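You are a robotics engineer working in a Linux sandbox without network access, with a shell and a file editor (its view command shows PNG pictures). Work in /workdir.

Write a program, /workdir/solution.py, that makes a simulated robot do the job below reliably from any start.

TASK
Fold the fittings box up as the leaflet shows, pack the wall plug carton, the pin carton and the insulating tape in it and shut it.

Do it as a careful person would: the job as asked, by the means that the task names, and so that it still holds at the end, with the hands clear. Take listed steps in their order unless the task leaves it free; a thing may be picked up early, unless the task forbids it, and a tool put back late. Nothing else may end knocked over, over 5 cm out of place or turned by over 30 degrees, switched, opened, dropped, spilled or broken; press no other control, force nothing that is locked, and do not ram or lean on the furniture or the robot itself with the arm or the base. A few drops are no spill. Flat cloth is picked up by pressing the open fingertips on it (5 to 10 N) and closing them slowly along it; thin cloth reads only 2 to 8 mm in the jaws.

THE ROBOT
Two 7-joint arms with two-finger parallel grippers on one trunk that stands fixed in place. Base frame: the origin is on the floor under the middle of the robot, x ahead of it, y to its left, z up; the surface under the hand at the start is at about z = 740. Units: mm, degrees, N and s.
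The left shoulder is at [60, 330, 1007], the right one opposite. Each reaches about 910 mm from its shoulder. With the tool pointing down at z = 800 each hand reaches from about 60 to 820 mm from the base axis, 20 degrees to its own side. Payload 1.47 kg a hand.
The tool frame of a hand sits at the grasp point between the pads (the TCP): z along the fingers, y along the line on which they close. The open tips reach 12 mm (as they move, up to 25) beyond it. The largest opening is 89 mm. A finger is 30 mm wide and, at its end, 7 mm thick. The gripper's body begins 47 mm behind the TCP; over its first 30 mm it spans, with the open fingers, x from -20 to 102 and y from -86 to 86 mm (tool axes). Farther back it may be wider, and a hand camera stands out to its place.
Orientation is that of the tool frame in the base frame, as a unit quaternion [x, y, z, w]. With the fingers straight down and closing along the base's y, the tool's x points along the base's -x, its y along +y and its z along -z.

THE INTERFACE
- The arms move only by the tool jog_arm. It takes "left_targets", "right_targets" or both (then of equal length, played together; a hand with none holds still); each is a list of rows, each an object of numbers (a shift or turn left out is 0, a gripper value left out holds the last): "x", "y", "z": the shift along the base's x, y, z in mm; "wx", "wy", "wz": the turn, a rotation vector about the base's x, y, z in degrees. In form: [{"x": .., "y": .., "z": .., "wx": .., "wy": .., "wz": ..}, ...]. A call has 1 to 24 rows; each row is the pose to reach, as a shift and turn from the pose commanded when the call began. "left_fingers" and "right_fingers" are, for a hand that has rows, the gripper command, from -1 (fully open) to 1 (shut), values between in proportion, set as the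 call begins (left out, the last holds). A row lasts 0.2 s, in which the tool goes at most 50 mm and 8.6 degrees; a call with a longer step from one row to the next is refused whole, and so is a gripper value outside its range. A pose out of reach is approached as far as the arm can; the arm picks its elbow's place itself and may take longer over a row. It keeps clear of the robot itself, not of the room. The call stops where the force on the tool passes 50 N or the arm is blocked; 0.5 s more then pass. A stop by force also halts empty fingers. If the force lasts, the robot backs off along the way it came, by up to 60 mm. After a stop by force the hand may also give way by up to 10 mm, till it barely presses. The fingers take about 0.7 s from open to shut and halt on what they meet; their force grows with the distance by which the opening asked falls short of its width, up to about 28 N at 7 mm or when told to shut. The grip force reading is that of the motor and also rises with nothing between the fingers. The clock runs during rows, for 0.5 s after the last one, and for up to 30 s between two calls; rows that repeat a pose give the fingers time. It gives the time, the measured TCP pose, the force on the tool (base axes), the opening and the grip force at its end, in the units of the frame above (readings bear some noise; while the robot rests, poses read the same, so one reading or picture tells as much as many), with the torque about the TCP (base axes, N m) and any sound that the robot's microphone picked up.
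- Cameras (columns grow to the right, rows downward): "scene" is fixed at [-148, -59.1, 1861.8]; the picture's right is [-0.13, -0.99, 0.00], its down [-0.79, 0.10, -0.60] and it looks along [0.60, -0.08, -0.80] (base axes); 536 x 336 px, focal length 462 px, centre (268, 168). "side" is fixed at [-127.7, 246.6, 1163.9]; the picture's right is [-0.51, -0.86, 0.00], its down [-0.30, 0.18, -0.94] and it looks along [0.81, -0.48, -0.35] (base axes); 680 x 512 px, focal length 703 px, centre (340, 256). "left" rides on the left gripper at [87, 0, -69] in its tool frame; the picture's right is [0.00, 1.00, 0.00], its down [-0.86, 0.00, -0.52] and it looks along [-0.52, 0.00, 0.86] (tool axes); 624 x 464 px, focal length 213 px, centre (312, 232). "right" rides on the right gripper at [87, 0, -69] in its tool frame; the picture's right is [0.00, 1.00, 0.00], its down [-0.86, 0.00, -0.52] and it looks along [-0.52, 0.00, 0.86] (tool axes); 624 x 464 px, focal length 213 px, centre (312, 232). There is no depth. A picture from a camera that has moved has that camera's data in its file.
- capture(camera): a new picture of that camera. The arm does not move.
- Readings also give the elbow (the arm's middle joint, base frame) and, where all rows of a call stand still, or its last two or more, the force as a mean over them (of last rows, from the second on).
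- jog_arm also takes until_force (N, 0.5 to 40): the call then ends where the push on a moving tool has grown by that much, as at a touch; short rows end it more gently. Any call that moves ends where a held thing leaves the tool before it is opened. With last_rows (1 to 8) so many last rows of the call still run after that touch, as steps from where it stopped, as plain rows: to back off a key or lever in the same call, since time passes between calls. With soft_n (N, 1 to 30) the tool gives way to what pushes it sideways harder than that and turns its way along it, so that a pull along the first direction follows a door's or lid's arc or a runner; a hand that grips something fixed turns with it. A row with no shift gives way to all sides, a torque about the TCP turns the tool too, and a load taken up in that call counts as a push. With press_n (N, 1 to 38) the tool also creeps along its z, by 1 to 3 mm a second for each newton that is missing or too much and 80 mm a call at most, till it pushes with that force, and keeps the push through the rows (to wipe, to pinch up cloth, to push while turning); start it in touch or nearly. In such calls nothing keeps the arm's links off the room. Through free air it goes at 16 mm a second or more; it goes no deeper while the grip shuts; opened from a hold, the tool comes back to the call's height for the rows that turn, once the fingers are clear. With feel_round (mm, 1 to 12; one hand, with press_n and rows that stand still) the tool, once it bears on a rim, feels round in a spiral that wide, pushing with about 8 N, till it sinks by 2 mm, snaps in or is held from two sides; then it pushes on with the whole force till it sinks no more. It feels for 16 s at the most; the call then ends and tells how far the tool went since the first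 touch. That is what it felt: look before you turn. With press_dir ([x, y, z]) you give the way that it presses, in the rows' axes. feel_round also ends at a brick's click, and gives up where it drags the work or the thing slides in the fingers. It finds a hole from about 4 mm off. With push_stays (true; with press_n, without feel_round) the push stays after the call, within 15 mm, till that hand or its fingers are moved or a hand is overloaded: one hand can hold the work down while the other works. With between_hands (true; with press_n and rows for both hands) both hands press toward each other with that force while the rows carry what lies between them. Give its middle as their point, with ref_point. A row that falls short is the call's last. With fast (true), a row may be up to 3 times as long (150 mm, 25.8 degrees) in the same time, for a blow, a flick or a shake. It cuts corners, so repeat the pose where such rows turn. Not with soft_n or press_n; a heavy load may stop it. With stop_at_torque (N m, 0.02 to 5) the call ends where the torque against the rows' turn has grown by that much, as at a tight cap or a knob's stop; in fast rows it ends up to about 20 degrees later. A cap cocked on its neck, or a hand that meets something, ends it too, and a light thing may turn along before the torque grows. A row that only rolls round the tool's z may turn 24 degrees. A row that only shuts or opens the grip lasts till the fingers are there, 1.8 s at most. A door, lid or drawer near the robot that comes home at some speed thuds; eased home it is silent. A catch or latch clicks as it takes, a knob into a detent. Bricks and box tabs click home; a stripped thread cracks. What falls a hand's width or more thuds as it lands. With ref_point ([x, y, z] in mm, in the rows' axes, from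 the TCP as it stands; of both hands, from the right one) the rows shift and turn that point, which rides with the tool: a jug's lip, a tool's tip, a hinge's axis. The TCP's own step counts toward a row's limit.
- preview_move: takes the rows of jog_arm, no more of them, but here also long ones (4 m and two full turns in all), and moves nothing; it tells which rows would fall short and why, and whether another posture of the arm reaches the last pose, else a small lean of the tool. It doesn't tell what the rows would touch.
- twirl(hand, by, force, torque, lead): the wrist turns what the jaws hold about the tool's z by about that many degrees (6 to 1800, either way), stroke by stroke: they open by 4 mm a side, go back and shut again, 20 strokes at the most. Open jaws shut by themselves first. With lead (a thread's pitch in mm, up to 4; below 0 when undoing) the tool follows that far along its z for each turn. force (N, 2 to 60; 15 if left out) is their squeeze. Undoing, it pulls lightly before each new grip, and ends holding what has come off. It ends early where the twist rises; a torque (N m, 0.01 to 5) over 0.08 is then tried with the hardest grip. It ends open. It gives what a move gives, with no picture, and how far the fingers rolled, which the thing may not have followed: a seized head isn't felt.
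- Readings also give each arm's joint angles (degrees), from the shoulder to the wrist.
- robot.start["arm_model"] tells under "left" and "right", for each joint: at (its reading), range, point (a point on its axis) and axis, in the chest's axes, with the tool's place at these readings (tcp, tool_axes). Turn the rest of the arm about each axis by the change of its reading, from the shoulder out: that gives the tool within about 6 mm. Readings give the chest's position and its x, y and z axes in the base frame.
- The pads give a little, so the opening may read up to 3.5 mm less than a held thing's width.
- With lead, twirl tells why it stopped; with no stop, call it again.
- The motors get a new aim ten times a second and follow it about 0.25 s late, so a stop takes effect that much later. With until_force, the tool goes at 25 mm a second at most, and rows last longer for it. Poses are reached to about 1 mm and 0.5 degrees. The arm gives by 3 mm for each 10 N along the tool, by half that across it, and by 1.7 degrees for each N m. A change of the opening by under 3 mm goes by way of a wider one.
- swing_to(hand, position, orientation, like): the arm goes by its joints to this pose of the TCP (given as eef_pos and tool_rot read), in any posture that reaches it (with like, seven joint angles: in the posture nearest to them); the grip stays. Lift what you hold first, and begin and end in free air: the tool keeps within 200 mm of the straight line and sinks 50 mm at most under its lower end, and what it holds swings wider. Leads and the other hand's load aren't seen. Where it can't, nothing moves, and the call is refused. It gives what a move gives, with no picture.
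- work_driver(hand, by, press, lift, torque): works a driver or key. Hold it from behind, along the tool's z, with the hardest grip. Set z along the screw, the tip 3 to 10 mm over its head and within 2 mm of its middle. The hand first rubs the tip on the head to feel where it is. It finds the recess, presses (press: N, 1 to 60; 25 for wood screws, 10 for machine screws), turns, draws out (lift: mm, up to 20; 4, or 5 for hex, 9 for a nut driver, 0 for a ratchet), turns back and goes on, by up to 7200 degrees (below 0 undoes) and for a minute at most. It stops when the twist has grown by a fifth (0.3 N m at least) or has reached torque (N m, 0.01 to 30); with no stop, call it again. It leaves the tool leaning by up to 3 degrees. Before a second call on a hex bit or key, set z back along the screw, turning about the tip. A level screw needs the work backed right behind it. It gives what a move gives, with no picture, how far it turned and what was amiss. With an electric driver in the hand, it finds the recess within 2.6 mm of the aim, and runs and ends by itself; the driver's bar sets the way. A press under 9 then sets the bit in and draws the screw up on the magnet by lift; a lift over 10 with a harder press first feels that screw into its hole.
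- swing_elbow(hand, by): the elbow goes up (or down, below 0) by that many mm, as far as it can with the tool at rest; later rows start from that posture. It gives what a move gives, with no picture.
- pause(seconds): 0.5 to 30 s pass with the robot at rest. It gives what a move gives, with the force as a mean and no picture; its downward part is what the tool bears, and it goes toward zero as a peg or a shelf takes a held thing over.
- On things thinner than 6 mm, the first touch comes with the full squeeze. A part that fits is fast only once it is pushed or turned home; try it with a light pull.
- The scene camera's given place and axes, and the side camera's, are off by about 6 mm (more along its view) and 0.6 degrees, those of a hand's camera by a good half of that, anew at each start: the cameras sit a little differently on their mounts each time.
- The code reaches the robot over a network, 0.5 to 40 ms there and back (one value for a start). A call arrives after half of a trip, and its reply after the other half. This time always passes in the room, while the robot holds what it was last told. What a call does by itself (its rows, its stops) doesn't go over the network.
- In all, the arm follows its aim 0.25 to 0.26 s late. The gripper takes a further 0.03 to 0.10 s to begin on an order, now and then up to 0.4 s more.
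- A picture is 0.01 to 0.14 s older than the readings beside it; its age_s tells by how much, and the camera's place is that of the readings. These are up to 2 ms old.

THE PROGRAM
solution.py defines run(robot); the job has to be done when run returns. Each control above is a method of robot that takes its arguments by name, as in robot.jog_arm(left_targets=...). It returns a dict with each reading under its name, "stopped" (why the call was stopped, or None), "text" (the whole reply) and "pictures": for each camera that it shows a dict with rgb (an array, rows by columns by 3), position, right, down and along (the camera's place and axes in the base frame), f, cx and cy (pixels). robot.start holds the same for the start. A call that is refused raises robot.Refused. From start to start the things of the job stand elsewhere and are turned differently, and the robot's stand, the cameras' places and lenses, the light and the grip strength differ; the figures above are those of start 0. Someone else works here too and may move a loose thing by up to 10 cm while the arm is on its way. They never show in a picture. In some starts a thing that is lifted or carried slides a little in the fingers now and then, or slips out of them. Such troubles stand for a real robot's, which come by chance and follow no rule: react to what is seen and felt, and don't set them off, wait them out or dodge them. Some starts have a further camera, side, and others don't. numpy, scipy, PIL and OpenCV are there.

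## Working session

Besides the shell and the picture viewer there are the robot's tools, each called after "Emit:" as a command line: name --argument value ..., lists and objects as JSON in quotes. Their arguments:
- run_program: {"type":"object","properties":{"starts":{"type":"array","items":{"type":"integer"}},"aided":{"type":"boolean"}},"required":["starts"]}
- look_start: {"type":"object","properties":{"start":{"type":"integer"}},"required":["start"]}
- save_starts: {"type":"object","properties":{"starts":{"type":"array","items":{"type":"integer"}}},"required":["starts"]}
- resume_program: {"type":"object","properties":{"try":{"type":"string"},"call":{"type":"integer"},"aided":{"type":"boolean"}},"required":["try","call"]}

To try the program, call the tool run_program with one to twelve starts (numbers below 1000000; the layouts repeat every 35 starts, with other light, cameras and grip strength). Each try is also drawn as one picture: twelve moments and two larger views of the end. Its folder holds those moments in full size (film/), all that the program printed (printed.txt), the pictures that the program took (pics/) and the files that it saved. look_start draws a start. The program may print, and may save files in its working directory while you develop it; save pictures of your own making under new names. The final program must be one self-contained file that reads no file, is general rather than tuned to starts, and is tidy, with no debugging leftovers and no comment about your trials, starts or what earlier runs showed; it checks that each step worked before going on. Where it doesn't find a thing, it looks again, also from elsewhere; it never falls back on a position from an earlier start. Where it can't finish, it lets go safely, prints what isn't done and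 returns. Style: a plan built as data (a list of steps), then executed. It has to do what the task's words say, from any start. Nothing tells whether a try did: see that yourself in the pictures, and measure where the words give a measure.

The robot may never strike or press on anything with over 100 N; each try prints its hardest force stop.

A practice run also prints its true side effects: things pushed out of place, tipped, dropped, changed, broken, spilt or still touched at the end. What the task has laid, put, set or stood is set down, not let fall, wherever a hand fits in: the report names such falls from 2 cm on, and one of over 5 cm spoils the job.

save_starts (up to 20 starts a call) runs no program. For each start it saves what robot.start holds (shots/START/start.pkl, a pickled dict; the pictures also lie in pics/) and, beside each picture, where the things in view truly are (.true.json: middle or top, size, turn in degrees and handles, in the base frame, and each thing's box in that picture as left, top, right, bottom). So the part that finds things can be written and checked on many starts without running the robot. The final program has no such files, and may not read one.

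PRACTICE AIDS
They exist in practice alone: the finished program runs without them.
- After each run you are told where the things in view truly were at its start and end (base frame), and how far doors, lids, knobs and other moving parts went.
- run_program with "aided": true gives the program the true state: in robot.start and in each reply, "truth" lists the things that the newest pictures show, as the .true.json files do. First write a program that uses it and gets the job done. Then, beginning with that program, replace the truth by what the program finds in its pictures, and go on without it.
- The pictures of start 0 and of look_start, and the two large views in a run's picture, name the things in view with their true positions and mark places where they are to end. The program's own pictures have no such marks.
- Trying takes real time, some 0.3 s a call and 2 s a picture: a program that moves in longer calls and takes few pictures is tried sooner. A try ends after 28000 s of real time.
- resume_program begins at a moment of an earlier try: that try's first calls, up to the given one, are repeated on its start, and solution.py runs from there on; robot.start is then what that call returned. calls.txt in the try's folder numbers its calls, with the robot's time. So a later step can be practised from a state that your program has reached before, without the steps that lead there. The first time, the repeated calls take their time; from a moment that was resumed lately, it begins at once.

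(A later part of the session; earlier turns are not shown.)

```bash
cd /workdir; ls w; wc -l w/p*.py; ls runs | tail -20
```

```text
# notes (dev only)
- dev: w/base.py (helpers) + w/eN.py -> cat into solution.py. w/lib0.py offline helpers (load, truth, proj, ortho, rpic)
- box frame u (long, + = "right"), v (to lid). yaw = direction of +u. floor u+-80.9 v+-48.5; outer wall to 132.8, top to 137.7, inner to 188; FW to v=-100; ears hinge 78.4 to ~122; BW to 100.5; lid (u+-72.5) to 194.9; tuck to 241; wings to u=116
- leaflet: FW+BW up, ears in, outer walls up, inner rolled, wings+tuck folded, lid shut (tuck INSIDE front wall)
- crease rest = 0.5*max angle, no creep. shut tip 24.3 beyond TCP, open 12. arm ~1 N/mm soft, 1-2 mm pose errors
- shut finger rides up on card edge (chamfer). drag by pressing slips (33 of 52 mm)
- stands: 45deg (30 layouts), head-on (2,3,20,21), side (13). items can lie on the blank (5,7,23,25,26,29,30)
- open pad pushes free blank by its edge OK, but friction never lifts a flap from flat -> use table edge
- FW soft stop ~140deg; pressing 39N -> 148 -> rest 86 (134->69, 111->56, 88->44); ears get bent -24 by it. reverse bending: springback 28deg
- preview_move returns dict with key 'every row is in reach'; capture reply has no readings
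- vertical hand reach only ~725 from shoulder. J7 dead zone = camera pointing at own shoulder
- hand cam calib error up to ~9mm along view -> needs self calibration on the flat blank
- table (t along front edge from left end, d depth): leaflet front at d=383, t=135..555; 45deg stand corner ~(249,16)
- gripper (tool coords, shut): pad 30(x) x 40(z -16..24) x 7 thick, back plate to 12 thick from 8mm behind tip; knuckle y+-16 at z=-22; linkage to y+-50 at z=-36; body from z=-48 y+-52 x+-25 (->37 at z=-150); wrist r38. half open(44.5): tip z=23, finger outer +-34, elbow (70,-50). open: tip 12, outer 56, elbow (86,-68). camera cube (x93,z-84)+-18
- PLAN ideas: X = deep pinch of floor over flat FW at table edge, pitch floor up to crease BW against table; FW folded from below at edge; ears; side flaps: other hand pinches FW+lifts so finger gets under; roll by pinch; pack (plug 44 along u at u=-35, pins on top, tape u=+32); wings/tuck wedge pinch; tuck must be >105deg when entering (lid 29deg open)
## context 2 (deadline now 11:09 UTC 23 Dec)
PLAN v2: drag; R deep pinch; BW overfold over the TABLE EDGE (floor vertical, hinge 33 below top); R re-pinch FW only, pitch 90 = holder;
 L: left ears, left flap roll + squeeze (keeps pinch = holder); R: right ears, right roll; pack; wings/tuck/lid
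a.png
b.png
base.py
cache
core.py
dev.py
dev2.py
devrun.py
e1.py
e2.py
e3.py
e4.py
e5.py
e6.py
e7.py
e8.py
e9.py
ed.py
frames.pkl
kin.py
lay.py
lib0.py
m1.py
m2.py
m3.py
m4.py
m5.py
m6.py
mall.sh
mk.sh
mock.py
model.py
mont.py
o1.py
o1.txt
o2.py
o2.txt
o3.py
o4.py
o5.py
off.py
p1.py
p2.py
p3.py
p4.py
p4_043.py
steps.py
steps_034.py
steps_041.py
t1.py
t2.py
t3.py
v0.py
v1.py
v2.py
v3.py
v4.py
v5.py
v6.py
v7.py
vw.py
   141 w/p1.py
   235 w/p2.py
   362 w/p3.py
   796 w/p4.py
   731 w/p4_043.py
  2265 total
028_start27
029_start27
030_start27
031_start27
032_start27
033_start27
034_start27
035_start27
036_start27
037_start27
038_start27
039_start27
040_start27
041_start27
042_start27
043_start27
044_start0
044_start11
044_start5
044_start8
```

```bash
cd /workdir/w; cat p1.py p2.py
```

```text
import itertools
import math

import cv2
import numpy as np
from scipy.optimize import least_squares
from scipy.spatial import cKDTree
from scipy.spatial.transform import Rotation

X, Y, Z = np.eye(3)
HANDS = ('left', 'right')
OTHER = {'left': 'right', 'right': 'left'}
SIDE = {'left': -1, 'right': 1}
TIP = 24.3          # the shut fingertips' reach beyond the TCP
WIDE = 88.8         # the largest opening
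TOP = 740.0         # the table top's height


class Failed(Exception):
    """A step did not work."""


# ---------------------------------------------------------------- poses

def vec(*values):
    return np.array(values, float)


def unit(v):
    return np.asarray(v, float) / np.linalg.norm(v)


def cos_sin(degrees):
    return math.cos(math.radians(degrees)), math.sin(math.radians(degrees))


def rot(axis, degrees):
    return cv2.Rodrigues(unit(axis) * math.radians(degrees))[0]


def aim(fingers, camera):
    """The tool's axes from the way the fingers point and the side its camera is on."""
    z = unit(fingers)
    x = unit(camera - z * (camera @ z))
    return np.column_stack([x, np.cross(z, x), z])


def lean(toward, tilt, camera):
    """Fingers down, the camera at one bearing, the wrist then tilted toward another."""
    c, s = cos_sin(toward)
    return rot((-s, c, 0), tilt) @ aim(-Z, vec(*cos_sin(camera), 0))


class Pose:
    """A place and a turn. `a * b` chains poses, `a(points)` maps points, `a + d` shifts."""

    def __init__(self, p=(0, 0, 0), R=None):
        self.p = np.array(p, float)
        self.R = np.eye(3) if R is None else R

    def __mul__(self, other):
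        return Pose(self.p + self.R @ other.p, self.R @ other.R)

    def __call__(self, *point):
        return self.p + np.asarray(point[0] if len(point) == 1 else point, float) @ self.R.T

    def __add__(self, shift):
        return Pose(self.p + shift, self.R)

    def inv(self):
        return Pose(-self.R.T @ self.p, self.R.T)

    @property
    def yaw(self):
        return math.degrees(math.atan2(self.R[1, 0], self.R[0, 0]))


def flat(x, y, yaw, z=0.0):
    return Pose((x, y, z), rot(Z, yaw))


def about(point, axis, degrees):
    R = rot(axis, degrees)
    return Pose(point - R @ np.asarray(point, float), R)


def reach_of(width):
    return np.interp(width, (0, WIDE / 2, WIDE), (TIP, TIP - 1.3, 12))


def tip(point, R, width=0.0, finger=0):
    """The TCP pose that puts the fingertips' middle (or that of the +y or -y finger) at a point."""
    return Pose(point - reach_of(width) * R[:, 2] - finger * width / 2 * R[:, 1], R)


def sided(pose, side):
    """A pose meant for the box's left side, mirrored if it is wanted on the right."""
    if side == 'left':
        return pose
    M = np.diag([-1.0, 1, 1])
    return Pose(M @ pose.p, M @ pose.R @ np.diag([1.0, -1, 1]))


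def turn_between(a, b):
    return Rotation.from_matrix(b.R @ a.R.T).as_rotvec()


def gap(a, b):
    return np.linalg.norm(a.p - b.p), math.degrees(np.linalg.norm(turn_between(a, b)))


def mix(a, b, t):
    return Pose(a.p + (b.p - a.p) * t, Rotation.from_rotvec(turn_between(a, b) * t).as_matrix() @ a.R)


def steps_between(a, b, step, turn):
    far, angle = gap(a, b)
    return max(1, math.ceil(max(far / step, angle / turn) - 1e-6))


def along(way, step=25, turn=8):
    """A way's poses with enough others between them."""
    return [mix(a, b, k / n) for a, b in zip(way, way[1:]) for n in [steps_between(a, b, step, turn)] for k in range(n)] + way[-1:]


def wrapped(degrees):
    return (degrees + 180) % 360 - 180


def grid(*axes):
    return np.stack(np.meshgrid(*axes, indexing='ij'), -1)


def box_distance(points, low, high):
    return np.linalg.norm(np.maximum(np.maximum(low - points, points - high), 0), axis=-1)


def room_between(balls, solid):
    """The least gap between some balls (middle and radius) and a block (pose, low corner, high corner)."""
    pose, low, high = solid
    return (box_distance(pose.inv()(balls[:, :3]), low, high) - balls[:, 3]).min()

# ---------------------------------------------------------------- arms

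class Arm:
    """One arm's kinematics, for many postures (rows of joint angles) at a time."""

    HAND = np.array([(0, 0, -247, 55), (0, 0, -190, 45), (0, 0, -140, 48), (0, -24, -105, 32), (0, 24, -105, 32),
                     (0, -24, -75, 30), (0, 24, -75, 30), (93, 0, -84, 28), (0, 0, 0, 20)], float)
    RADII = np.r_[[55] * 4, [48] * 4, 70, HAND[:, 3]]
    LINKS = 11          # so many of the balls belong to the arm and wrist, the rest to the hand

    def __init__(self, model, chest):
        self.zero, self.limits = np.radians(model['at']), np.radians(model['range'])
        self.points, self.axes = chest(model['point']), np.array([chest.R @ unit(a) for a in model['axis']])
        self.tool = chest * Pose(model['tcp'], np.array(model['tool_axes']).T)
        self.shoulder = self.points[1]
        self.cross = [np.cross(np.eye(3), a) for a in self.axes]

    def chain(self, q):
        R, t = np.tile(np.eye(3), (len(q), 1, 1)), np.zeros((len(q), 3))
        points, axes = [], []
        for i, K in enumerate(self.cross):
            points.append(R @ self.points[i] + t)
            axes.append(R @ self.axes[i])
            d = (q[:, i] - self.zero[i])[:, None, None]
            R = R @ (np.eye(3) + np.sin(d) * K + (1 - np.cos(d)) * (K @ K))
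            t = points[-1] - R @ self.points[i]
        return R @ self.tool.p + t, R @ self.tool.R, np.stack(points, 1), np.stack(axes, 1)

    def follow(self, q, goal, rounds=4, stride=0.25):
        """The least joint motion toward a pose, as the robot makes it, and the miss in mm."""
        for k in range(rounds + 1):
            p, R, points, axes = self.chain(q)
            miss = np.c_[(goal.p - p) / 200, Rotation.from_matrix(goal.R @ R.transpose(0, 2, 1)).as_rotvec()]
            if k == rounds:
                return q, 200 * np.linalg.norm(miss, axis=1)
            Jt = np.concatenate([np.cross(axes, p[:, None] - points) / 200, axes], 2)
            dq = (Jt @ np.linalg.solve(Jt.transpose(0, 2, 1) @ Jt + 0.001 * np.eye(6), miss[..., None]))[..., 0]
            q = q + dq * np.minimum(1, stride / (np.abs(dq).max(1, keepdims=True) + 1e-9))

    def postures(self, pose):
        """A spread of postures that reach a pose."""
        d = pose(0, 0, -247) - self.shoulder
        bearing = math.degrees(math.atan2(d[1], d[0])) * self.axes[0, 2]
        seeds = [(bearing - 0.8 * swing, lift, swing, 115, fore, bend, roll) for swing in range(-100, 101, 25)
                 for lift in (-25, 35) for fore, bend in ((0, 70), (90, 50), (-90, 50), (0, -50)) for roll in (-90, 90)]
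        q, miss = self.follow(np.radians(seeds), pose, 30, 0.4)
        q = (q + math.pi) % math.tau - math.pi
        q = q[(miss < 1) & (self.leeway(q) > 4)]
        return q[np.unique(np.round(q / 0.25), axis=0, return_index=True)[1]]

    @staticmethod
    def fingers(width):
        """Balls (middle and radius, in the tool's axes) round the fingers and their links."""
        y, z = width / 2, reach_of(width)
        knuckle, bend = vec(y + 9, z - 46), vec(*(np.interp(width, (0, WIDE), r) for r in ((48, 82), (-36, -68))))
        balls = [(x, y + 5, z - back, 11) for x in (-8, 8) for back in (7, 20, 33)]
        balls += [(x, *(knuckle + (bend - knuckle) * t), 13) for x in (-7, 7) for t in (0, 0.25, 0.5, 0.75, 1)]
        return np.vstack([balls, balls * vec(1, -1, 1, 1)])

    def leeway(self, q):
        return np.degrees(np.minimum(q - self.limits[:, 0], self.limits[:, 1] - q)).min(1)

    def balls(self, q):
        """The middles of the balls that stand for the arm and the hand."""
        p, R, points, axes = self.chain(q)
        shoulder, elbow, wrist = points[:, 1], points[:, 3], points[:, 5]
        forearm = axes[:, 4] * np.sign(np.sum(axes[:, 4] * (wrist - elbow), 1, keepdims=True))
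        links = [shoulder + (elbow - shoulder) * t for t in (0, 0.33, 0.66, 1)] + [wrist - forearm * d for d in (270, 200, 135, 70, 0)]
        return np.concatenate([np.stack(links, 1), p[:, None] + self.HAND[:, :3] @ R.transpose(0, 2, 1)], 1)


class Rig:
    """The robot's two arms: moves by absolute poses, and postures chosen for the work ahead."""

    def __init__(self, robot):
        self.robot, self.last = robot, robot.start
        chest = Pose(robot.start['chest position'], np.array(robot.start['chest axes']).T)
        self.arm = {h: Arm(robot.start['arm_model'][h], chest) for h in HANDS}
        self.aimed = {h: self.at(h) for h in HANDS}
        self.solids = {}        # name: (pose, low corner, high corner) of what the arms must clear
        self.card = {}          # the same for the box, which they may pass more closely
        self.clicks = 0

    def call(self, control, **arguments):
        reply = getattr(self.robot, control)(**arguments)
        if 'time' in reply:
            self.last = reply
            self.clicks += 'click' in reply['text']
        return reply

    def at(self, hand):
        return Pose(self.last[hand + '_eef_pos'], Rotation.from_quat(self.last[hand + '_tool_rot']).as_matrix())

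    def joints(self, hand):
        return np.radians([self.last[hand + '_joint angles']])

    def force(self, hand):
        return np.array(self.last.get(hand + '_mean force', self.last[hand + '_ft_force']))

    def width(self, hand):
        return self.last[hand + '_gripper_width']

    def picture(self, camera):
        return self.call('capture', camera=camera)['pictures'][camera]

    def bulk(self):
        """Balls (middle and radius) round all of both arms, fingers included."""
        balls = []
        for hand, arm in self.arm.items():
            fingers = arm.fingers(self.width(hand))
            balls += [np.c_[arm.balls(self.joints(hand))[0], arm.RADII + 6][:-1], np.c_[self.at(hand)(fingers[:, :3]), fingers[:, 3]]]
        return np.vstack(balls)

    def wait(self, seconds):
        self.call('pause', seconds=seconds)

    def move(self, ways, widths=None, step=40.0, turn=8.0, **options):
        """Takes the hands through their poses together. Returns why it was stopped, if it was."""
        ways = {h: [way] if isinstance(way, Pose) else list(way) for h, way in ways.items()}
        goals = [{h: way[min(i, len(way) - 1)] for h, way in ways.items()} for i in range(max(map(len, ways.values())))]
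        options.update({h + '_fingers': float(np.clip(1 - 2 * w / WIDE, -1, 1)) for h, w in (widths or {}).items()})
        for _ in range(40):
            rows, before = [], self.aimed
            for goal in goals:
                n = max(steps_between(before[h], goal[h], step, turn) for h in ways)
                rows += [{h: mix(before[h], goal[h], k / n) for h in ways} for k in range(1, n + 1)]
                before = goal
            rows, goals = rows[:24], rows[24:]
            for h in ways:
                shifts = (np.r_[row[h].p - self.aimed[h].p, np.degrees(turn_between(self.aimed[h], row[h]))] for row in rows)
                options[h + '_targets'] = [dict(zip(('x', 'y', 'z', 'wx', 'wy', 'wz'), map(float, s))) for s in shifts]
            stopped = self.call('jog_arm', **options)['stopped']
            if stopped:
                self.wait(0.5)
                self.aimed.update({h: self.at(h) for h in ways})
                if 'left the tool' not in stopped:
                    return stopped
                off = [sum(far + 3 * angle for far, angle in (gap(self.aimed[h], row[h]) for h in ways)) for row in rows]
                goals = rows[min(int(np.argmin(off)) + 1, len(rows) - 1):] + goals
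                continue
            self.aimed.update(rows[-1])
            for h in ways:
                far, angle = gap(self.at(h), self.aimed[h])
                if max(far, angle) > 5 + np.linalg.norm(self.force(h)):
                    self.aimed[h] = self.at(h)
                    return f'the {h} arm fell short by {far:.0f} mm and {angle:.0f} degrees'
            if not goals:
                return None
        return 'stopped again and again'

    def both(self, ways, widths=None, **options):
        stopped = self.move(ways, widths, **options)
        if stopped:
            raise Failed(stopped)

    def go(self, hand, way, width=None, **options):
        self.both({hand: way}, None if width is None else {hand: width}, **options)

    def grip(self, hand, width):
        self.go(hand, self.aimed[hand], width)

    def let_go(self, hand, width):
        self.move({hand: self.aimed[hand]}, {hand: width})
        self.aimed[hand] = self.at(hand)

    def crowding(self, hand, q, beside=None, whole=False):
        """A penalty for each posture whose links (or hand too) come near the room or the other arm."""
        arm, other = self.arm[hand], self.arm[OTHER[hand]]
        n = None if whole else arm.LINKS
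        balls, radii = arm.balls(q)[:, :n], arm.RADII[:n]
        theirs = other.balls(self.joints(OTHER[hand]) if beside is None else beside[None])[0]
        room = (np.linalg.norm(balls[:, :, None] - theirs, axis=3) - other.RADII).min(2)
        for solids, allowance in ((self.solids, 0), (self.card, 15)):
            for pose, low, high in solids.values():
                room = np.minimum(room, box_distance(pose.inv()(balls), low, high) + allowance)
        room[:, 7:] = np.minimum(room[:, 7:], box_distance(balls[:, 7:] - arm.shoulder, vec(-50, -50, -300), vec(50, 50, 50)))
        return np.maximum(0, 50 - (room - radii).min(1)) ** 2 / 25

    def rate(self, hand, q, way, beside=None):
        """How badly each posture would fare along a way, and the posture in which it would end."""
        arm = self.arm[hand]
        worst = np.zeros((4, len(q)))
        askew = 12 * np.abs(q[:, 1] * np.sin(q[:, 2])) + 8 * (np.abs(q[:, 2]) > 2) + 20 * np.maximum(0, -0.6 - q[:, 1] * np.cos(q[:, 2]))
        askew += 30 * (q[:, 5] < -0.4)
        for a, b in zip(way, way[1:] + way[-1:]):
            n = steps_between(a, b, 48, 8)
            far, angle = gap(a, b)
            for k in range(1, n + 1):
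                before, (q, miss) = q, arm.follow(q, mix(a, b, k / n), 3)
                speed = np.degrees(np.abs(q - before)).max(1) * 8 / max(angle / n, far / n / 6, 2)
                worst = np.maximum(worst, [30 * np.maximum(0, miss - 1.5), np.maximum(0, 22 - arm.leeway(q)) ** 2 / 8,
                                           np.maximum(0, speed - 14) ** 2 / 15, self.crowding(hand, q, beside)])
        return worst.sum(0) + askew, q

    def ease(self, hand, way, beside=None):
        """How badly the best posture would fare along a way; `beside` is a posture of the other arm."""
        q = self.arm[hand].postures(way[0])
        return min(self.rate(hand, q, way, beside)[0].min(), 500) if len(q) else 500

    def ranked_postures(self, hand, way, partner):
        """The best postures in which to begin a way, and their penalties, the swing into them included."""
        arm, now = self.arm[hand], self.joints(hand)
        q = np.vstack([arm.postures(way[0]), arm.follow(now, way[0], 20)[0]])
        floor = min(self.at(hand).p[2], way[0].p[2]) - 25
        swing = np.zeros(len(q))
        for t in np.linspace(0.1, 0.9, 9):
            between = now + (q - now) * t
            p = arm.chain(between)[0]
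            astray = np.linalg.norm(p - mix(self.at(hand), way[0], t).p, axis=1)
            swing = np.maximum(swing, self.crowding(hand, between, whole=True) + np.maximum(0, floor - p[:, 2]) + np.maximum(0, astray - 130))
        cost, ends = self.rate(hand, q, way)
        cost += swing + 2 * np.abs(q - now).max(1)
        best = np.argsort(cost)[:8]
        cost = cost[best] + [sum(self.ease(OTHER[hand], theirs, ends[i]) for theirs in partner) / max(len(partner), 1) for i in best]
        return q[best[np.argsort(cost)]], np.sort(cost)

    def enter(self, hand, way, partner=()):
        """Swings the arm through free air to the first pose of a way, in a posture that suits all of it
        and leaves room for the ways that the other arm is to go next."""
        postures, costs = self.ranked_postures(hand, way, partner)
        for q, cost in zip(postures, costs):
            if cost > min(costs[0] + 60, 400):
                break
            try:
                stopped = self.call('swing_to', hand=hand, position=way[0].p.tolist(), like=np.degrees(q).tolist(),
                                    orientation=Rotation.from_matrix(way[0].R).as_quat().tolist())['stopped']
            except self.robot.Refused:
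                continue
            self.aimed[hand] = self.at(hand) if stopped else way[0]
            if stopped:
                raise Failed(stopped)
            return
        raise Failed(f'the {hand} arm finds no way to its work')
```

```bash
cd /workdir/w; cat p3.py
```

```text
# ---------------------------------------------------------------- the box and the things

def mirrored(half):
    return half + [(-u, v) for u, v in half[::-1]]


def blank_panels():
    """Each panel's parent, a point of its crease, the crease's direction and the outline.

    The box's axes are u along its length (to its right), v toward the lid and z up.
    """
    panels = {
        'floor': (None, None, None, mirrored([(80.9, -48.6), (80.9, 48.3)])),
        'front': ('floor', (0, -48.6), -X, mirrored([(78.4, -48.6), (78.4, -100), (10, -100), (7, -93), (1, -90)])),
        'back': ('floor', (0, 48.3), X, mirrored([(78.4, 48.3), (78.4, 100.5)])),
        'lid': ('back', (0, 100.5), X, mirrored([(72.5, 100.5), (72.5, 194.9)])),
        'tuck': ('lid', (0, 194.9), X, mirrored([(68, 194.9), (67.5, 222), (65, 231.5), (58.5, 238.5), (49, 241)])),
    }
    for side, sign in SIDE.items():
        for name, parent, outline in (
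                ('front ear', 'front', [(78.4, -51), (118, -51), (122, -56), (122, -83), (101, -98), (78.4, -98.5)]),
                ('back ear', 'back', [(78.4, 51), (118, 51), (122, 56), (122, 83), (101, 98), (78.4, 98.5)]),
                ('outer', 'floor', [(80.9, -49), (132.8, -49), (132.8, 49), (80.9, 49)]),
                ('ridge', side + ' outer', [(132.8, -46.5), (137.7, -46.5), (137.7, 46.5), (132.8, 46.5)]),
                ('inner', side + ' ridge', [(137.7, -46.5), (187, -43.5), (187, 43.5), (137.7, 46.5)]),
                ('wing', 'lid', [(72.5, 103), (85, 107), (97, 116), (108, 129), (116, 145), (116, 177), (72.5, 193)])):
            panels[f'{side} {name}'] = (parent, (sign * outline[0][0], 0), -sign * Y, [(sign * u, v) for u, v in outline])
    return panels


def rim_of(outline):
    """Points all round an outline, and the outward direction at each."""
    corners = np.c_[outline, np.ones(len(outline))]
    rim = []
    for a, b in zip(corners, np.roll(corners, -1, 0)):
        out, count = unit(np.cross(b - a, Z)), math.ceil(np.linalg.norm(b - a) / 6)
        rim += [(a + (b - a) * (k + 0.5) / count, out * np.sign(out @ (a - corners.mean(0)))) for k in range(count)]
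    return np.array(rim).transpose(1, 0, 2)


PANELS = blank_panels()
RIMS = {name: rim_of(panel[3]) for name, panel in PANELS.items()}
CREASES = list(PANELS)[1:]


class Box:
    """Where the box stands, and the angle of each crease."""

    def __init__(self, pose, folds=None):
        self.pose, self.folds = pose, dict.fromkeys(CREASES, 0.0) | (folds or {})

    def rims(self):
        """Each panel's rim points and outward directions, in the box's axes."""
        poses = {}
        for name, (parent, point, axis, _) in PANELS.items():
            poses[name] = poses[parent] * about(vec(*point, 1), axis, self.folds[name]) if parent else Pose()
        return [(poses[name](points), out @ poses[name].R.T) for name, (points, out) in RIMS.items()]


def shifted(pose, x, y, yaw):
    return flat(pose.p[0] + x, pose.p[1] + y, pose.yaw + yaw, pose.p[2])


class Thing:
    """Something to pack: a carton, or a roll if it is as long as it is wide."""

    def __init__(self, size, colour, slot):
        self.size, self.colour, self.slot = size, colour, vec(*slot)
        self.round = size[0] == size[1]
        outline = [cos_sin(a) for a in range(0, 360, 15)] if self.round else itertools.product((-1, 1), repeat=2)
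        self.corners = np.array([(x / 2, y / 2, z) for x, y in outline for z in (0, 1)]) * size
        self.radius = np.linalg.norm(self.corners[0, :2])

    def solid(self, place):
        return place, self.corners.min(0), self.corners.max(0)


THINGS = {
    'wall plug carton': Thing((70, 44, 18), lambda red, blue: np.minimum((blue - red) / 0.28, blue / 0.15), (-29, 0, 2)),
    'pin carton': Thing((60, 36, 17), lambda red, blue: (blue + 1.6 * red) / -0.32, (31, 0, 2)),
    'insulating tape': Thing((52, 52, 17), lambda red, blue: np.minimum(red / 0.3, (red + 1.6 * blue) / 0.2), (-22, 0, 20)),
}


# ---------------------------------------------------------------- seeing

def sample(image, pixels):
    """An image's values at some pixels; nan outside it."""
    flat_pixels = pixels.reshape(-1, pixels.shape[-2], 2).astype(np.float32)
    values = cv2.remap(image.astype(np.float32), flat_pixels, None, cv2.INTER_LINEAR, borderValue=math.nan)
    return values.reshape(pixels.shape[:-1])


def steepest(profiles, spacing):
    """Where each profile falls most, from its middle, and by how much; near falls count for more."""
    fall = profiles[:, :-4] - profiles[:, 4:]
    at = (np.arange(fall.shape[1]) - (fall.shape[1] - 1) / 2) * spacing
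    best = np.nan_to_num(fall * (1 - 0.4 * np.abs(at) / at[-1])).argmax(1)
    near = np.abs(at - at[best, None]) <= 3 * spacing
    height = np.nan_to_num(fall[np.arange(len(fall)), best])
    weight = np.clip(np.nan_to_num(fall) - 0.5 * height[:, None], 0, None) * near + 1e-9
    return weight @ at / weight.sum(1), np.where(np.isnan(np.where(near, fall, 0)).any(1), 0, height)


class View:
    """A hand camera's picture as colours relative to the table's; nan where an arm is in the way."""

    def __init__(self, hand, picture, bulk, offsets, tints):
        self.hand, self.offsets, self.f = hand, offsets, picture['f']
        self.mount = Pose(picture['position'], np.column_stack([picture[k] for k in ('right', 'down', 'along')]))
        self.centre = vec(picture['cx'], picture['cy']) - 0.5
        light = np.log(cv2.GaussianBlur(np.ascontiguousarray(picture['rgb']), (0, 0), 0.8).astype(np.float32) + 4)
        colours = np.dstack([light[..., 0] - light[..., 1], light[..., 2] - light[..., 1], light[..., 1]])
        hidden = self.covered(bulk, *colours.shape[:2])
        if hand not in tints:
            tints[hand] = self.table_tint(colours[~hidden][::7])
        colours[hidden] = np.nan
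        self.red, self.blue, self.light = (colours - tints[hand]).transpose(2, 0, 1)
        self.warmth = self.red - self.blue + 0.15 * np.clip(self.light, -0.8, 0.3)
        self.bare = np.where(hidden, np.nan, (np.abs(self.warmth) < 0.085) & (self.light > -0.8))
        plain = np.clip((0.3 - np.abs(self.red + self.blue)) / 0.1, 0, 1) * np.clip((self.light + 1.6) / 0.4, 0, 1)
        self.card = np.clip(self.warmth / 0.45, 0, 1) * plain
        self.evidence = np.nan_to_num(np.where(self.warmth > 0.33, plain, -1.0 * (self.warmth > -0.2)))[::2, ::2]

    def covered(self, bulk, height, width):
        pixels = grid(np.arange(1.5, height, 4), np.arange(1.5, width, 4))[..., ::-1]
        rays = np.dstack([(pixels - self.centre) / self.f, np.ones(pixels.shape[:2])])
        middles = self.mount.inv()(bulk[:, :3])
        clear = np.sum(middles ** 2, 1) - bulk[:, 3] ** 2
        hit = (rays / np.linalg.norm(rays, axis=2, keepdims=True) @ middles[clear > 0].T > np.sqrt(clear[clear > 0])).any(2)
        hit |= rays[..., 1] > 0.68
        return cv2.resize(hit.astype(np.uint8), (width, height), interpolation=cv2.INTER_NEAREST) > 0

    @staticmethod
    def table_tint(colours):
        """The table is the least red of the large, lit surfaces."""
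        lit = colours[(colours[:, 2] > np.median(colours[:, 2]) - 0.5) & (colours[:, 1] - colours[:, 0] < 0.6)]
        tint = np.median(lit[lit[:, 0] < np.percentile(lit[:, 0], 10)], 0)
        for _ in range(4):
            tint = np.median(lit[np.linalg.norm(lit[:, :2] - tint[:2], axis=1) < 0.07], 0)
        return tint

    def camera(self):
        offset = self.offsets[self.hand]
        return self.mount * Pose(offset[:3], cv2.Rodrigues(np.radians(offset[3:]))[0])

    def project(self, points):
        """Pixels and depths; what lies behind the camera lands outside the picture."""
        local = self.camera().inv()(points)
        depth = local[..., 2:]
        return np.where(depth > 12, self.centre + self.f * local[..., :2] / np.maximum(depth, 12), -9999), depth[..., 0]

    def at_height(self, pixel, z):
        camera = self.camera()
        ray = camera.R @ np.r_[(pixel - self.centre) / self.f, 1]
        return camera.p + ray * (z - camera.p[2]) / min(ray[2], -1e-3)

    def silhouette(self, pose, rims, scale=1.0):
        mask = np.zeros([math.ceil(n * scale) for n in self.card.shape], np.uint8)
        pixels, depth = self.project(pose(np.vstack([points for points, _ in rims])))
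        cuts = np.cumsum([len(points) for points, _ in rims])[:-1]
        for outline, ahead in zip(np.split(np.int32(pixels * scale * 8), cuts), np.split(depth > 12, cuts)):
            if ahead.sum() > 2:
                cv2.fillPoly(mask, [outline[ahead]], 1, shift=3)
        return mask

    def support(self, pose, rims):
        """How much card, less how much else, shows where the box would be."""
        return float(self.evidence[self.silhouette(pose, rims, 0.5) > 0].sum())

    def edges(self, box, reach):
        """For the rim points on the box's outline: their numbers, normals, the edges seen and how surely."""
        rims = box.rims()
        points, out = (np.vstack(part) for part in zip(*rims))
        pixels, depth = self.project(box.pose(points))
        onward = self.project(box.pose(points + np.vstack([np.roll(p, -1, 0) - np.roll(p, 1, 0) for p, _ in rims]) / 50))[0] - pixels
        normals = onward[:, ::-1] * (1, -1) / (np.linalg.norm(onward, axis=1, keepdims=True) + 1e-9)
        outward = np.sum(normals * (self.project(box.pose(points + out))[0] - pixels), 1, keepdims=True)
        normals *= np.sign(outward)
        across = sample(self.silhouette(box.pose, rims), pixels[:, None] + normals[:, None] * vec(-2.5, 2.5, 5)[:, None])
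        index = np.flatnonzero((across[:, 0] > 0.5) & (across[:, 1:].sum(1) < 0.5) & (np.abs(outward[:, 0]) * depth > 0.15 * self.f))
        index = index[~np.isnan(sample(self.card, pixels[None])[0, index])]
        if len(index) == 0:
            return index, normals[index], pixels[index], depth[index]
        profiles = sample(self.card, pixels[index, None] + normals[index, None] * np.arange(-reach - 2, reach + 2.1, 0.75)[:, None])
        shift, fall = steepest(profiles, 0.75)
        sureness = np.clip((fall - 0.2) / 0.3, 0, 1) / np.hypot(0.6, 0.8 * self.f / depth[index])
        return index, normals[index], pixels[index] + normals[index] * shift[:, None], sureness

    def rim_seen(self, box, name):
        """How much more edge than plain surface shows along a panel's rim, where no other rim runs."""
        rims = {key: self.project(box.pose(points)) for key, (points, _) in zip(PANELS, box.rims())}
        pixels = rims.pop(name)[0]
        taken = np.zeros(self.light.shape, np.uint8)
        for key, (outline, depth) in rims.items():
            if np.sum(depth > 12) > 2 and PANELS[key][0] != name:
                cv2.polylines(taken, [np.int32(outline[depth > 12])], True, 1, 7)
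        onward = np.roll(pixels, -1, 0) - np.roll(pixels, 1, 0)
        normals = onward[:, ::-1] * (1, -1) / (np.linalg.norm(onward, axis=1, keepdims=True) + 1e-9)
        across = pixels[:, None] + normals[:, None] * np.arange(-3, 3.1)[:, None]
        contrast = sum(np.abs(profile[:, 3:] - profile[:, :-3]) for profile in (sample(self.light, across), sample(self.warmth, across))).max(1)
        return np.nansum((np.clip(contrast / 0.25, 0, 1) - 0.55)[sample(taken, pixels[None])[0] == 0])

    def patches(self, thing):
        """The convex outlines of the patches of a thing's colour, drawn tightly and, against glare, loosely."""
        likeness = np.nan_to_num(thing.colour(self.red, self.blue)) * (self.light > -2)
        for level in (1, 0.4):
            mask = cv2.morphologyEx(np.uint8(likeness > level), cv2.MORPH_CLOSE, np.ones((5, 5)))
            for contour in cv2.findContours(mask, cv2.RETR_EXTERNAL, cv2.CHAIN_APPROX_NONE)[0]:
                x, y, width, height = cv2.boundingRect(contour)
                if np.mean(likeness[y:y + height, x:x + width] > 1) > 0.08:
                    yield cv2.convexHull(contour)[:, 0]

    def thing(self, thing, z, where):
        """How badly a thing whose foot is at height z is seen, and its pose; `where` vets places."""
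        blind = cv2.dilate(np.uint8(np.isnan(self.light)), np.ones((5, 5)), borderValue=1)
        ways = np.array([cos_sin(a) for a in range(0, 360, 10)]).T
        found = []
        for hull in self.patches(thing):
            middle = self.at_height(hull.mean(0), z + thing.size[2] / 2)
            scale = self.project(middle)[1] / self.f
            extremes = hull[(hull @ ways).argmax(0)]
            free = blind[extremes[:, 1], extremes[:, 0]] == 0
            if not 0.2 < cv2.contourArea(hull) * scale ** 2 / thing.size[0] / thing.size[1] < 3 or free.mean() < 0.6 or not where(middle):
                continue

            def misfit(x):
                corners = self.project(flat(*x, z)(thing.corners))[0]
                return ((corners @ ways).max(0) - (hull @ ways).max(0) - 1)[free] * scale

            fit = min((least_squares(misfit, [*middle[:2], yaw], loss='soft_l1', max_nfev=15) for yaw in (10, 55, 100, 145)),
                      key=lambda fit: fit.cost)
            error = np.abs(fit.fun).mean()
            if error < 2.5 + scale:
                found.append((error + 2 * scale + 8 * (1 - free.mean()), flat(*fit.x, z)))
        return min(found, key=lambda pair: pair[0], default=(math.inf, None))


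class Eyes:
    """Finds the box, the things and the table in the hand cameras' pictures."""

    def __init__(self, rig):
        self.rig, self.tints = rig, {}
        self.offsets = {hand: np.zeros(6) for hand in HANDS}    # each camera's true place on its mount

    def view(self, hand, picture=None):
        return View(hand, picture or self.rig.picture(hand), self.rig.bulk(), self.offsets, self.tints)

    def fit(self, views, box, spread, calibrate=False, fixed=False):
        """Fits the box's outline to the edges seen. Returns the box and the share of its outline found."""
        hands = sorted({view.hand for view in views}) if calibrate else []
        prior = np.r_[0, 0, 0, list(box.folds.values()), np.zeros(6 * len(hands))]
        slack = np.r_[[0.1] * 3 if fixed else (20, 20, 8), [spread.get(name, spread['others']) for name in CREASES], [3, 3, 5, 0.4, 0.4, 0.4] * len(hands)]

        def model(x):
            self.offsets.update(zip(hands, x[3 + len(CREASES):].reshape(-1, 6)))
            return Box(shifted(box.pose, *x[:3]), dict(zip(CREASES, x[3:])))

        def misses(x):
            guess = model(x)
            points = guess.pose(np.vstack([points for points, _ in guess.rims()]))
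            return np.concatenate([np.sum((view.project(points[index])[0] - seen) * normals, 1) * sureness
                                   for view, (index, normals, seen, sureness) in zip(views, edges)])

        x = prior.astype(float)
        for reach in (12, 12, 9, 6, 4.5, 3, 3):
            edges = [view.edges(model(x), reach) for view in views]
            miss = misses(x)
            J = np.column_stack([(misses(x + step) - miss) / 0.01 for step in 0.01 * np.eye(len(x))])
            change = np.zeros(len(x))
            for _ in range(6):
                weight = 0.25 / (1 + ((miss + J @ change) * 3 / reach) ** 2)
                change = -np.linalg.solve(J.T * weight @ J + np.diag(slack ** -2), J.T * weight @ miss + (x - prior) / slack ** 2)
            x = x + change
        good = (np.abs(misses(x)) < 1.5) & (np.concatenate([e[3] for e in edges]) > 0)
        return model(x), good.sum() / max(len(good), 40)

    @staticmethod
    def search(views, box, span, turns):
        """The pose near the box's own in which it would cover most of the card that is seen."""
        rims = box.rims()

        def support(pose):
            return sum(view.support(pose, rims) for view in views)

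        shifts = np.arange(-span, span + 1, 30)
        starts = sorted((shifted(box.pose, *move) for move in itertools.product(shifts, shifts, turns)), key=support)[-4:]
        for step in (20, 20, 12, 12, 7, 4):
            moves = list(itertools.product((0, -step, step), (0, -step, step), (0, -step / 2, step / 2)))
            starts = [max((shifted(pose, *move) for move in moves), key=support) for pose in starts]
        return Box(max(starts, key=support), box.folds)

    @staticmethod
    def folded(views, box, name):
        """Whether a panel looks folded square, rather than standing farther open."""
        def seen(angles):
            return max(sum(view.rim_seen(Box(box.pose, box.folds | {name: angle}), name) for view in views) for angle in angles)

        return seen(range(85, 111, 5)) + 2 > seen(range(0, 71, 5))

    @staticmethod
    def from_above(views, points, layer):
        """The mean over the views of one of their layers, at points of the table's plane."""
        values = []
        for view in views:
            pixels, depth = view.project(points)
            values.append(np.where(depth < 900, sample(layer(view), pixels), np.nan))
        return np.nansum(values, 0) / np.maximum(np.isfinite(values).sum(0), 1)

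    def blank(self, views):
        """The flat blank, wherever it lies in the pictures, or None."""
        points = grid(np.arange(200, 1000, 8.0), np.arange(-700, 700, 8.0), [TOP])[:, :, 0]
        card = self.from_above(views, points, lambda view: 0 * view.card + (view.card > 0.8) * (view.light > -0.7))
        bare = self.from_above(views, points, lambda view: view.bare)
        middle = points[np.unravel_index((cv2.blur(card, (25, 25)) * (cv2.blur(bare, (61, 61)) > 0.1)).argmax(), card.shape)]
        guess = self.search(views, Box(flat(*middle[:2], 0, TOP)), 60, range(0, 360, 20))
        box, found = self.fit(views, guess, {'others': 0.5})
        return box if found > 0.35 else None

    def table(self, views, blank):
        """A frame on the table's edge that the blank faces, at its left end: t along it, d away from it."""
        points = blank(grid(np.arange(-800, 800, 5.0), np.arange(-500, 700, 5.0), [0])[:, :, 0])
        bare = cv2.morphologyEx(np.uint8(self.from_above(views, points, lambda view: view.bare) > 0.45), cv2.MORPH_OPEN, np.ones((5, 5)))
        points = points[bare > 0]

        def sharpest_rise(frame, axis):
            counts, at = np.histogram(frame.inv()(points)[:, axis], np.arange(-800, 30, 5.0))
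            rise = np.convolve(counts, [1] * 4 + [-1] * 4, 'valid')
            return rise.max(), at[rise.argmax() + 4]

        frame = max((shifted(blank, 0, 0, turn) for turn in range(-50, 51)), key=lambda frame: sharpest_rise(frame, 1)[0] + sharpest_rise(frame, 0)[0])
        frame = frame * flat(sharpest_rise(frame, 0)[1], sharpest_rise(frame, 1)[1], 0)
        over = [view for view in views if frame.inv()(view.mount.p)[1] > 0] or views
        t = np.arange(30, 800, 8.0)
        for reach in (20, 10):
            points = frame(grid(t, np.arange(-reach, reach + 0.1, 1.5), [0])[:, :, 0])
            marks = []
            for view in over:
                pixels, depth = view.project(points)
                d, fall = steepest(sample(np.clip(view.warmth, 0, 0.2), pixels), 1.5)
                marks.append(np.c_[t, d, fall * 3000 / np.maximum(depth[:, 0], 250) * (fall > 0.04) * (depth[:, 0] < 600)])
            place, d, weight = np.vstack(marks).T
            offset, slope = least_squares(lambda x: (x[0] + x[1] * place / 1000 - d) * weight, [0, 0], loss='cauchy').x
            frame = frame * flat(0, offset, math.degrees(slope / 1000))
        return frame

    def stand(self, views, table):
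        """Where the leaflet's foot begins: t of its left end and d of its front."""
        points = grid(np.arange(0, 700, 5.0), np.arange(150, 600, 5.0), [0])[:, :, 0]
        white = self.from_above(views, table(points), lambda view: np.where(
            np.isnan(view.light), np.nan, (np.abs(view.warmth - 0.2) < 0.11) & (view.light > -0.25)))
        white = cv2.morphologyEx(np.uint8(white > 0.55), cv2.MORPH_OPEN, np.ones((5, 2)))
        rows = np.flatnonzero(white.sum(0) > 20)
        if len(rows) == 0:
            return None
        return points[np.flatnonzero(white[:, rows[0]:rows[0] + 5].sum(1) > 1)[0], rows[0], :2]

    @staticmethod
    def thing(views, thing, z, where):
        return min((view.thing(thing, z, where) for view in views), key=lambda pair: pair[0])[1]
```

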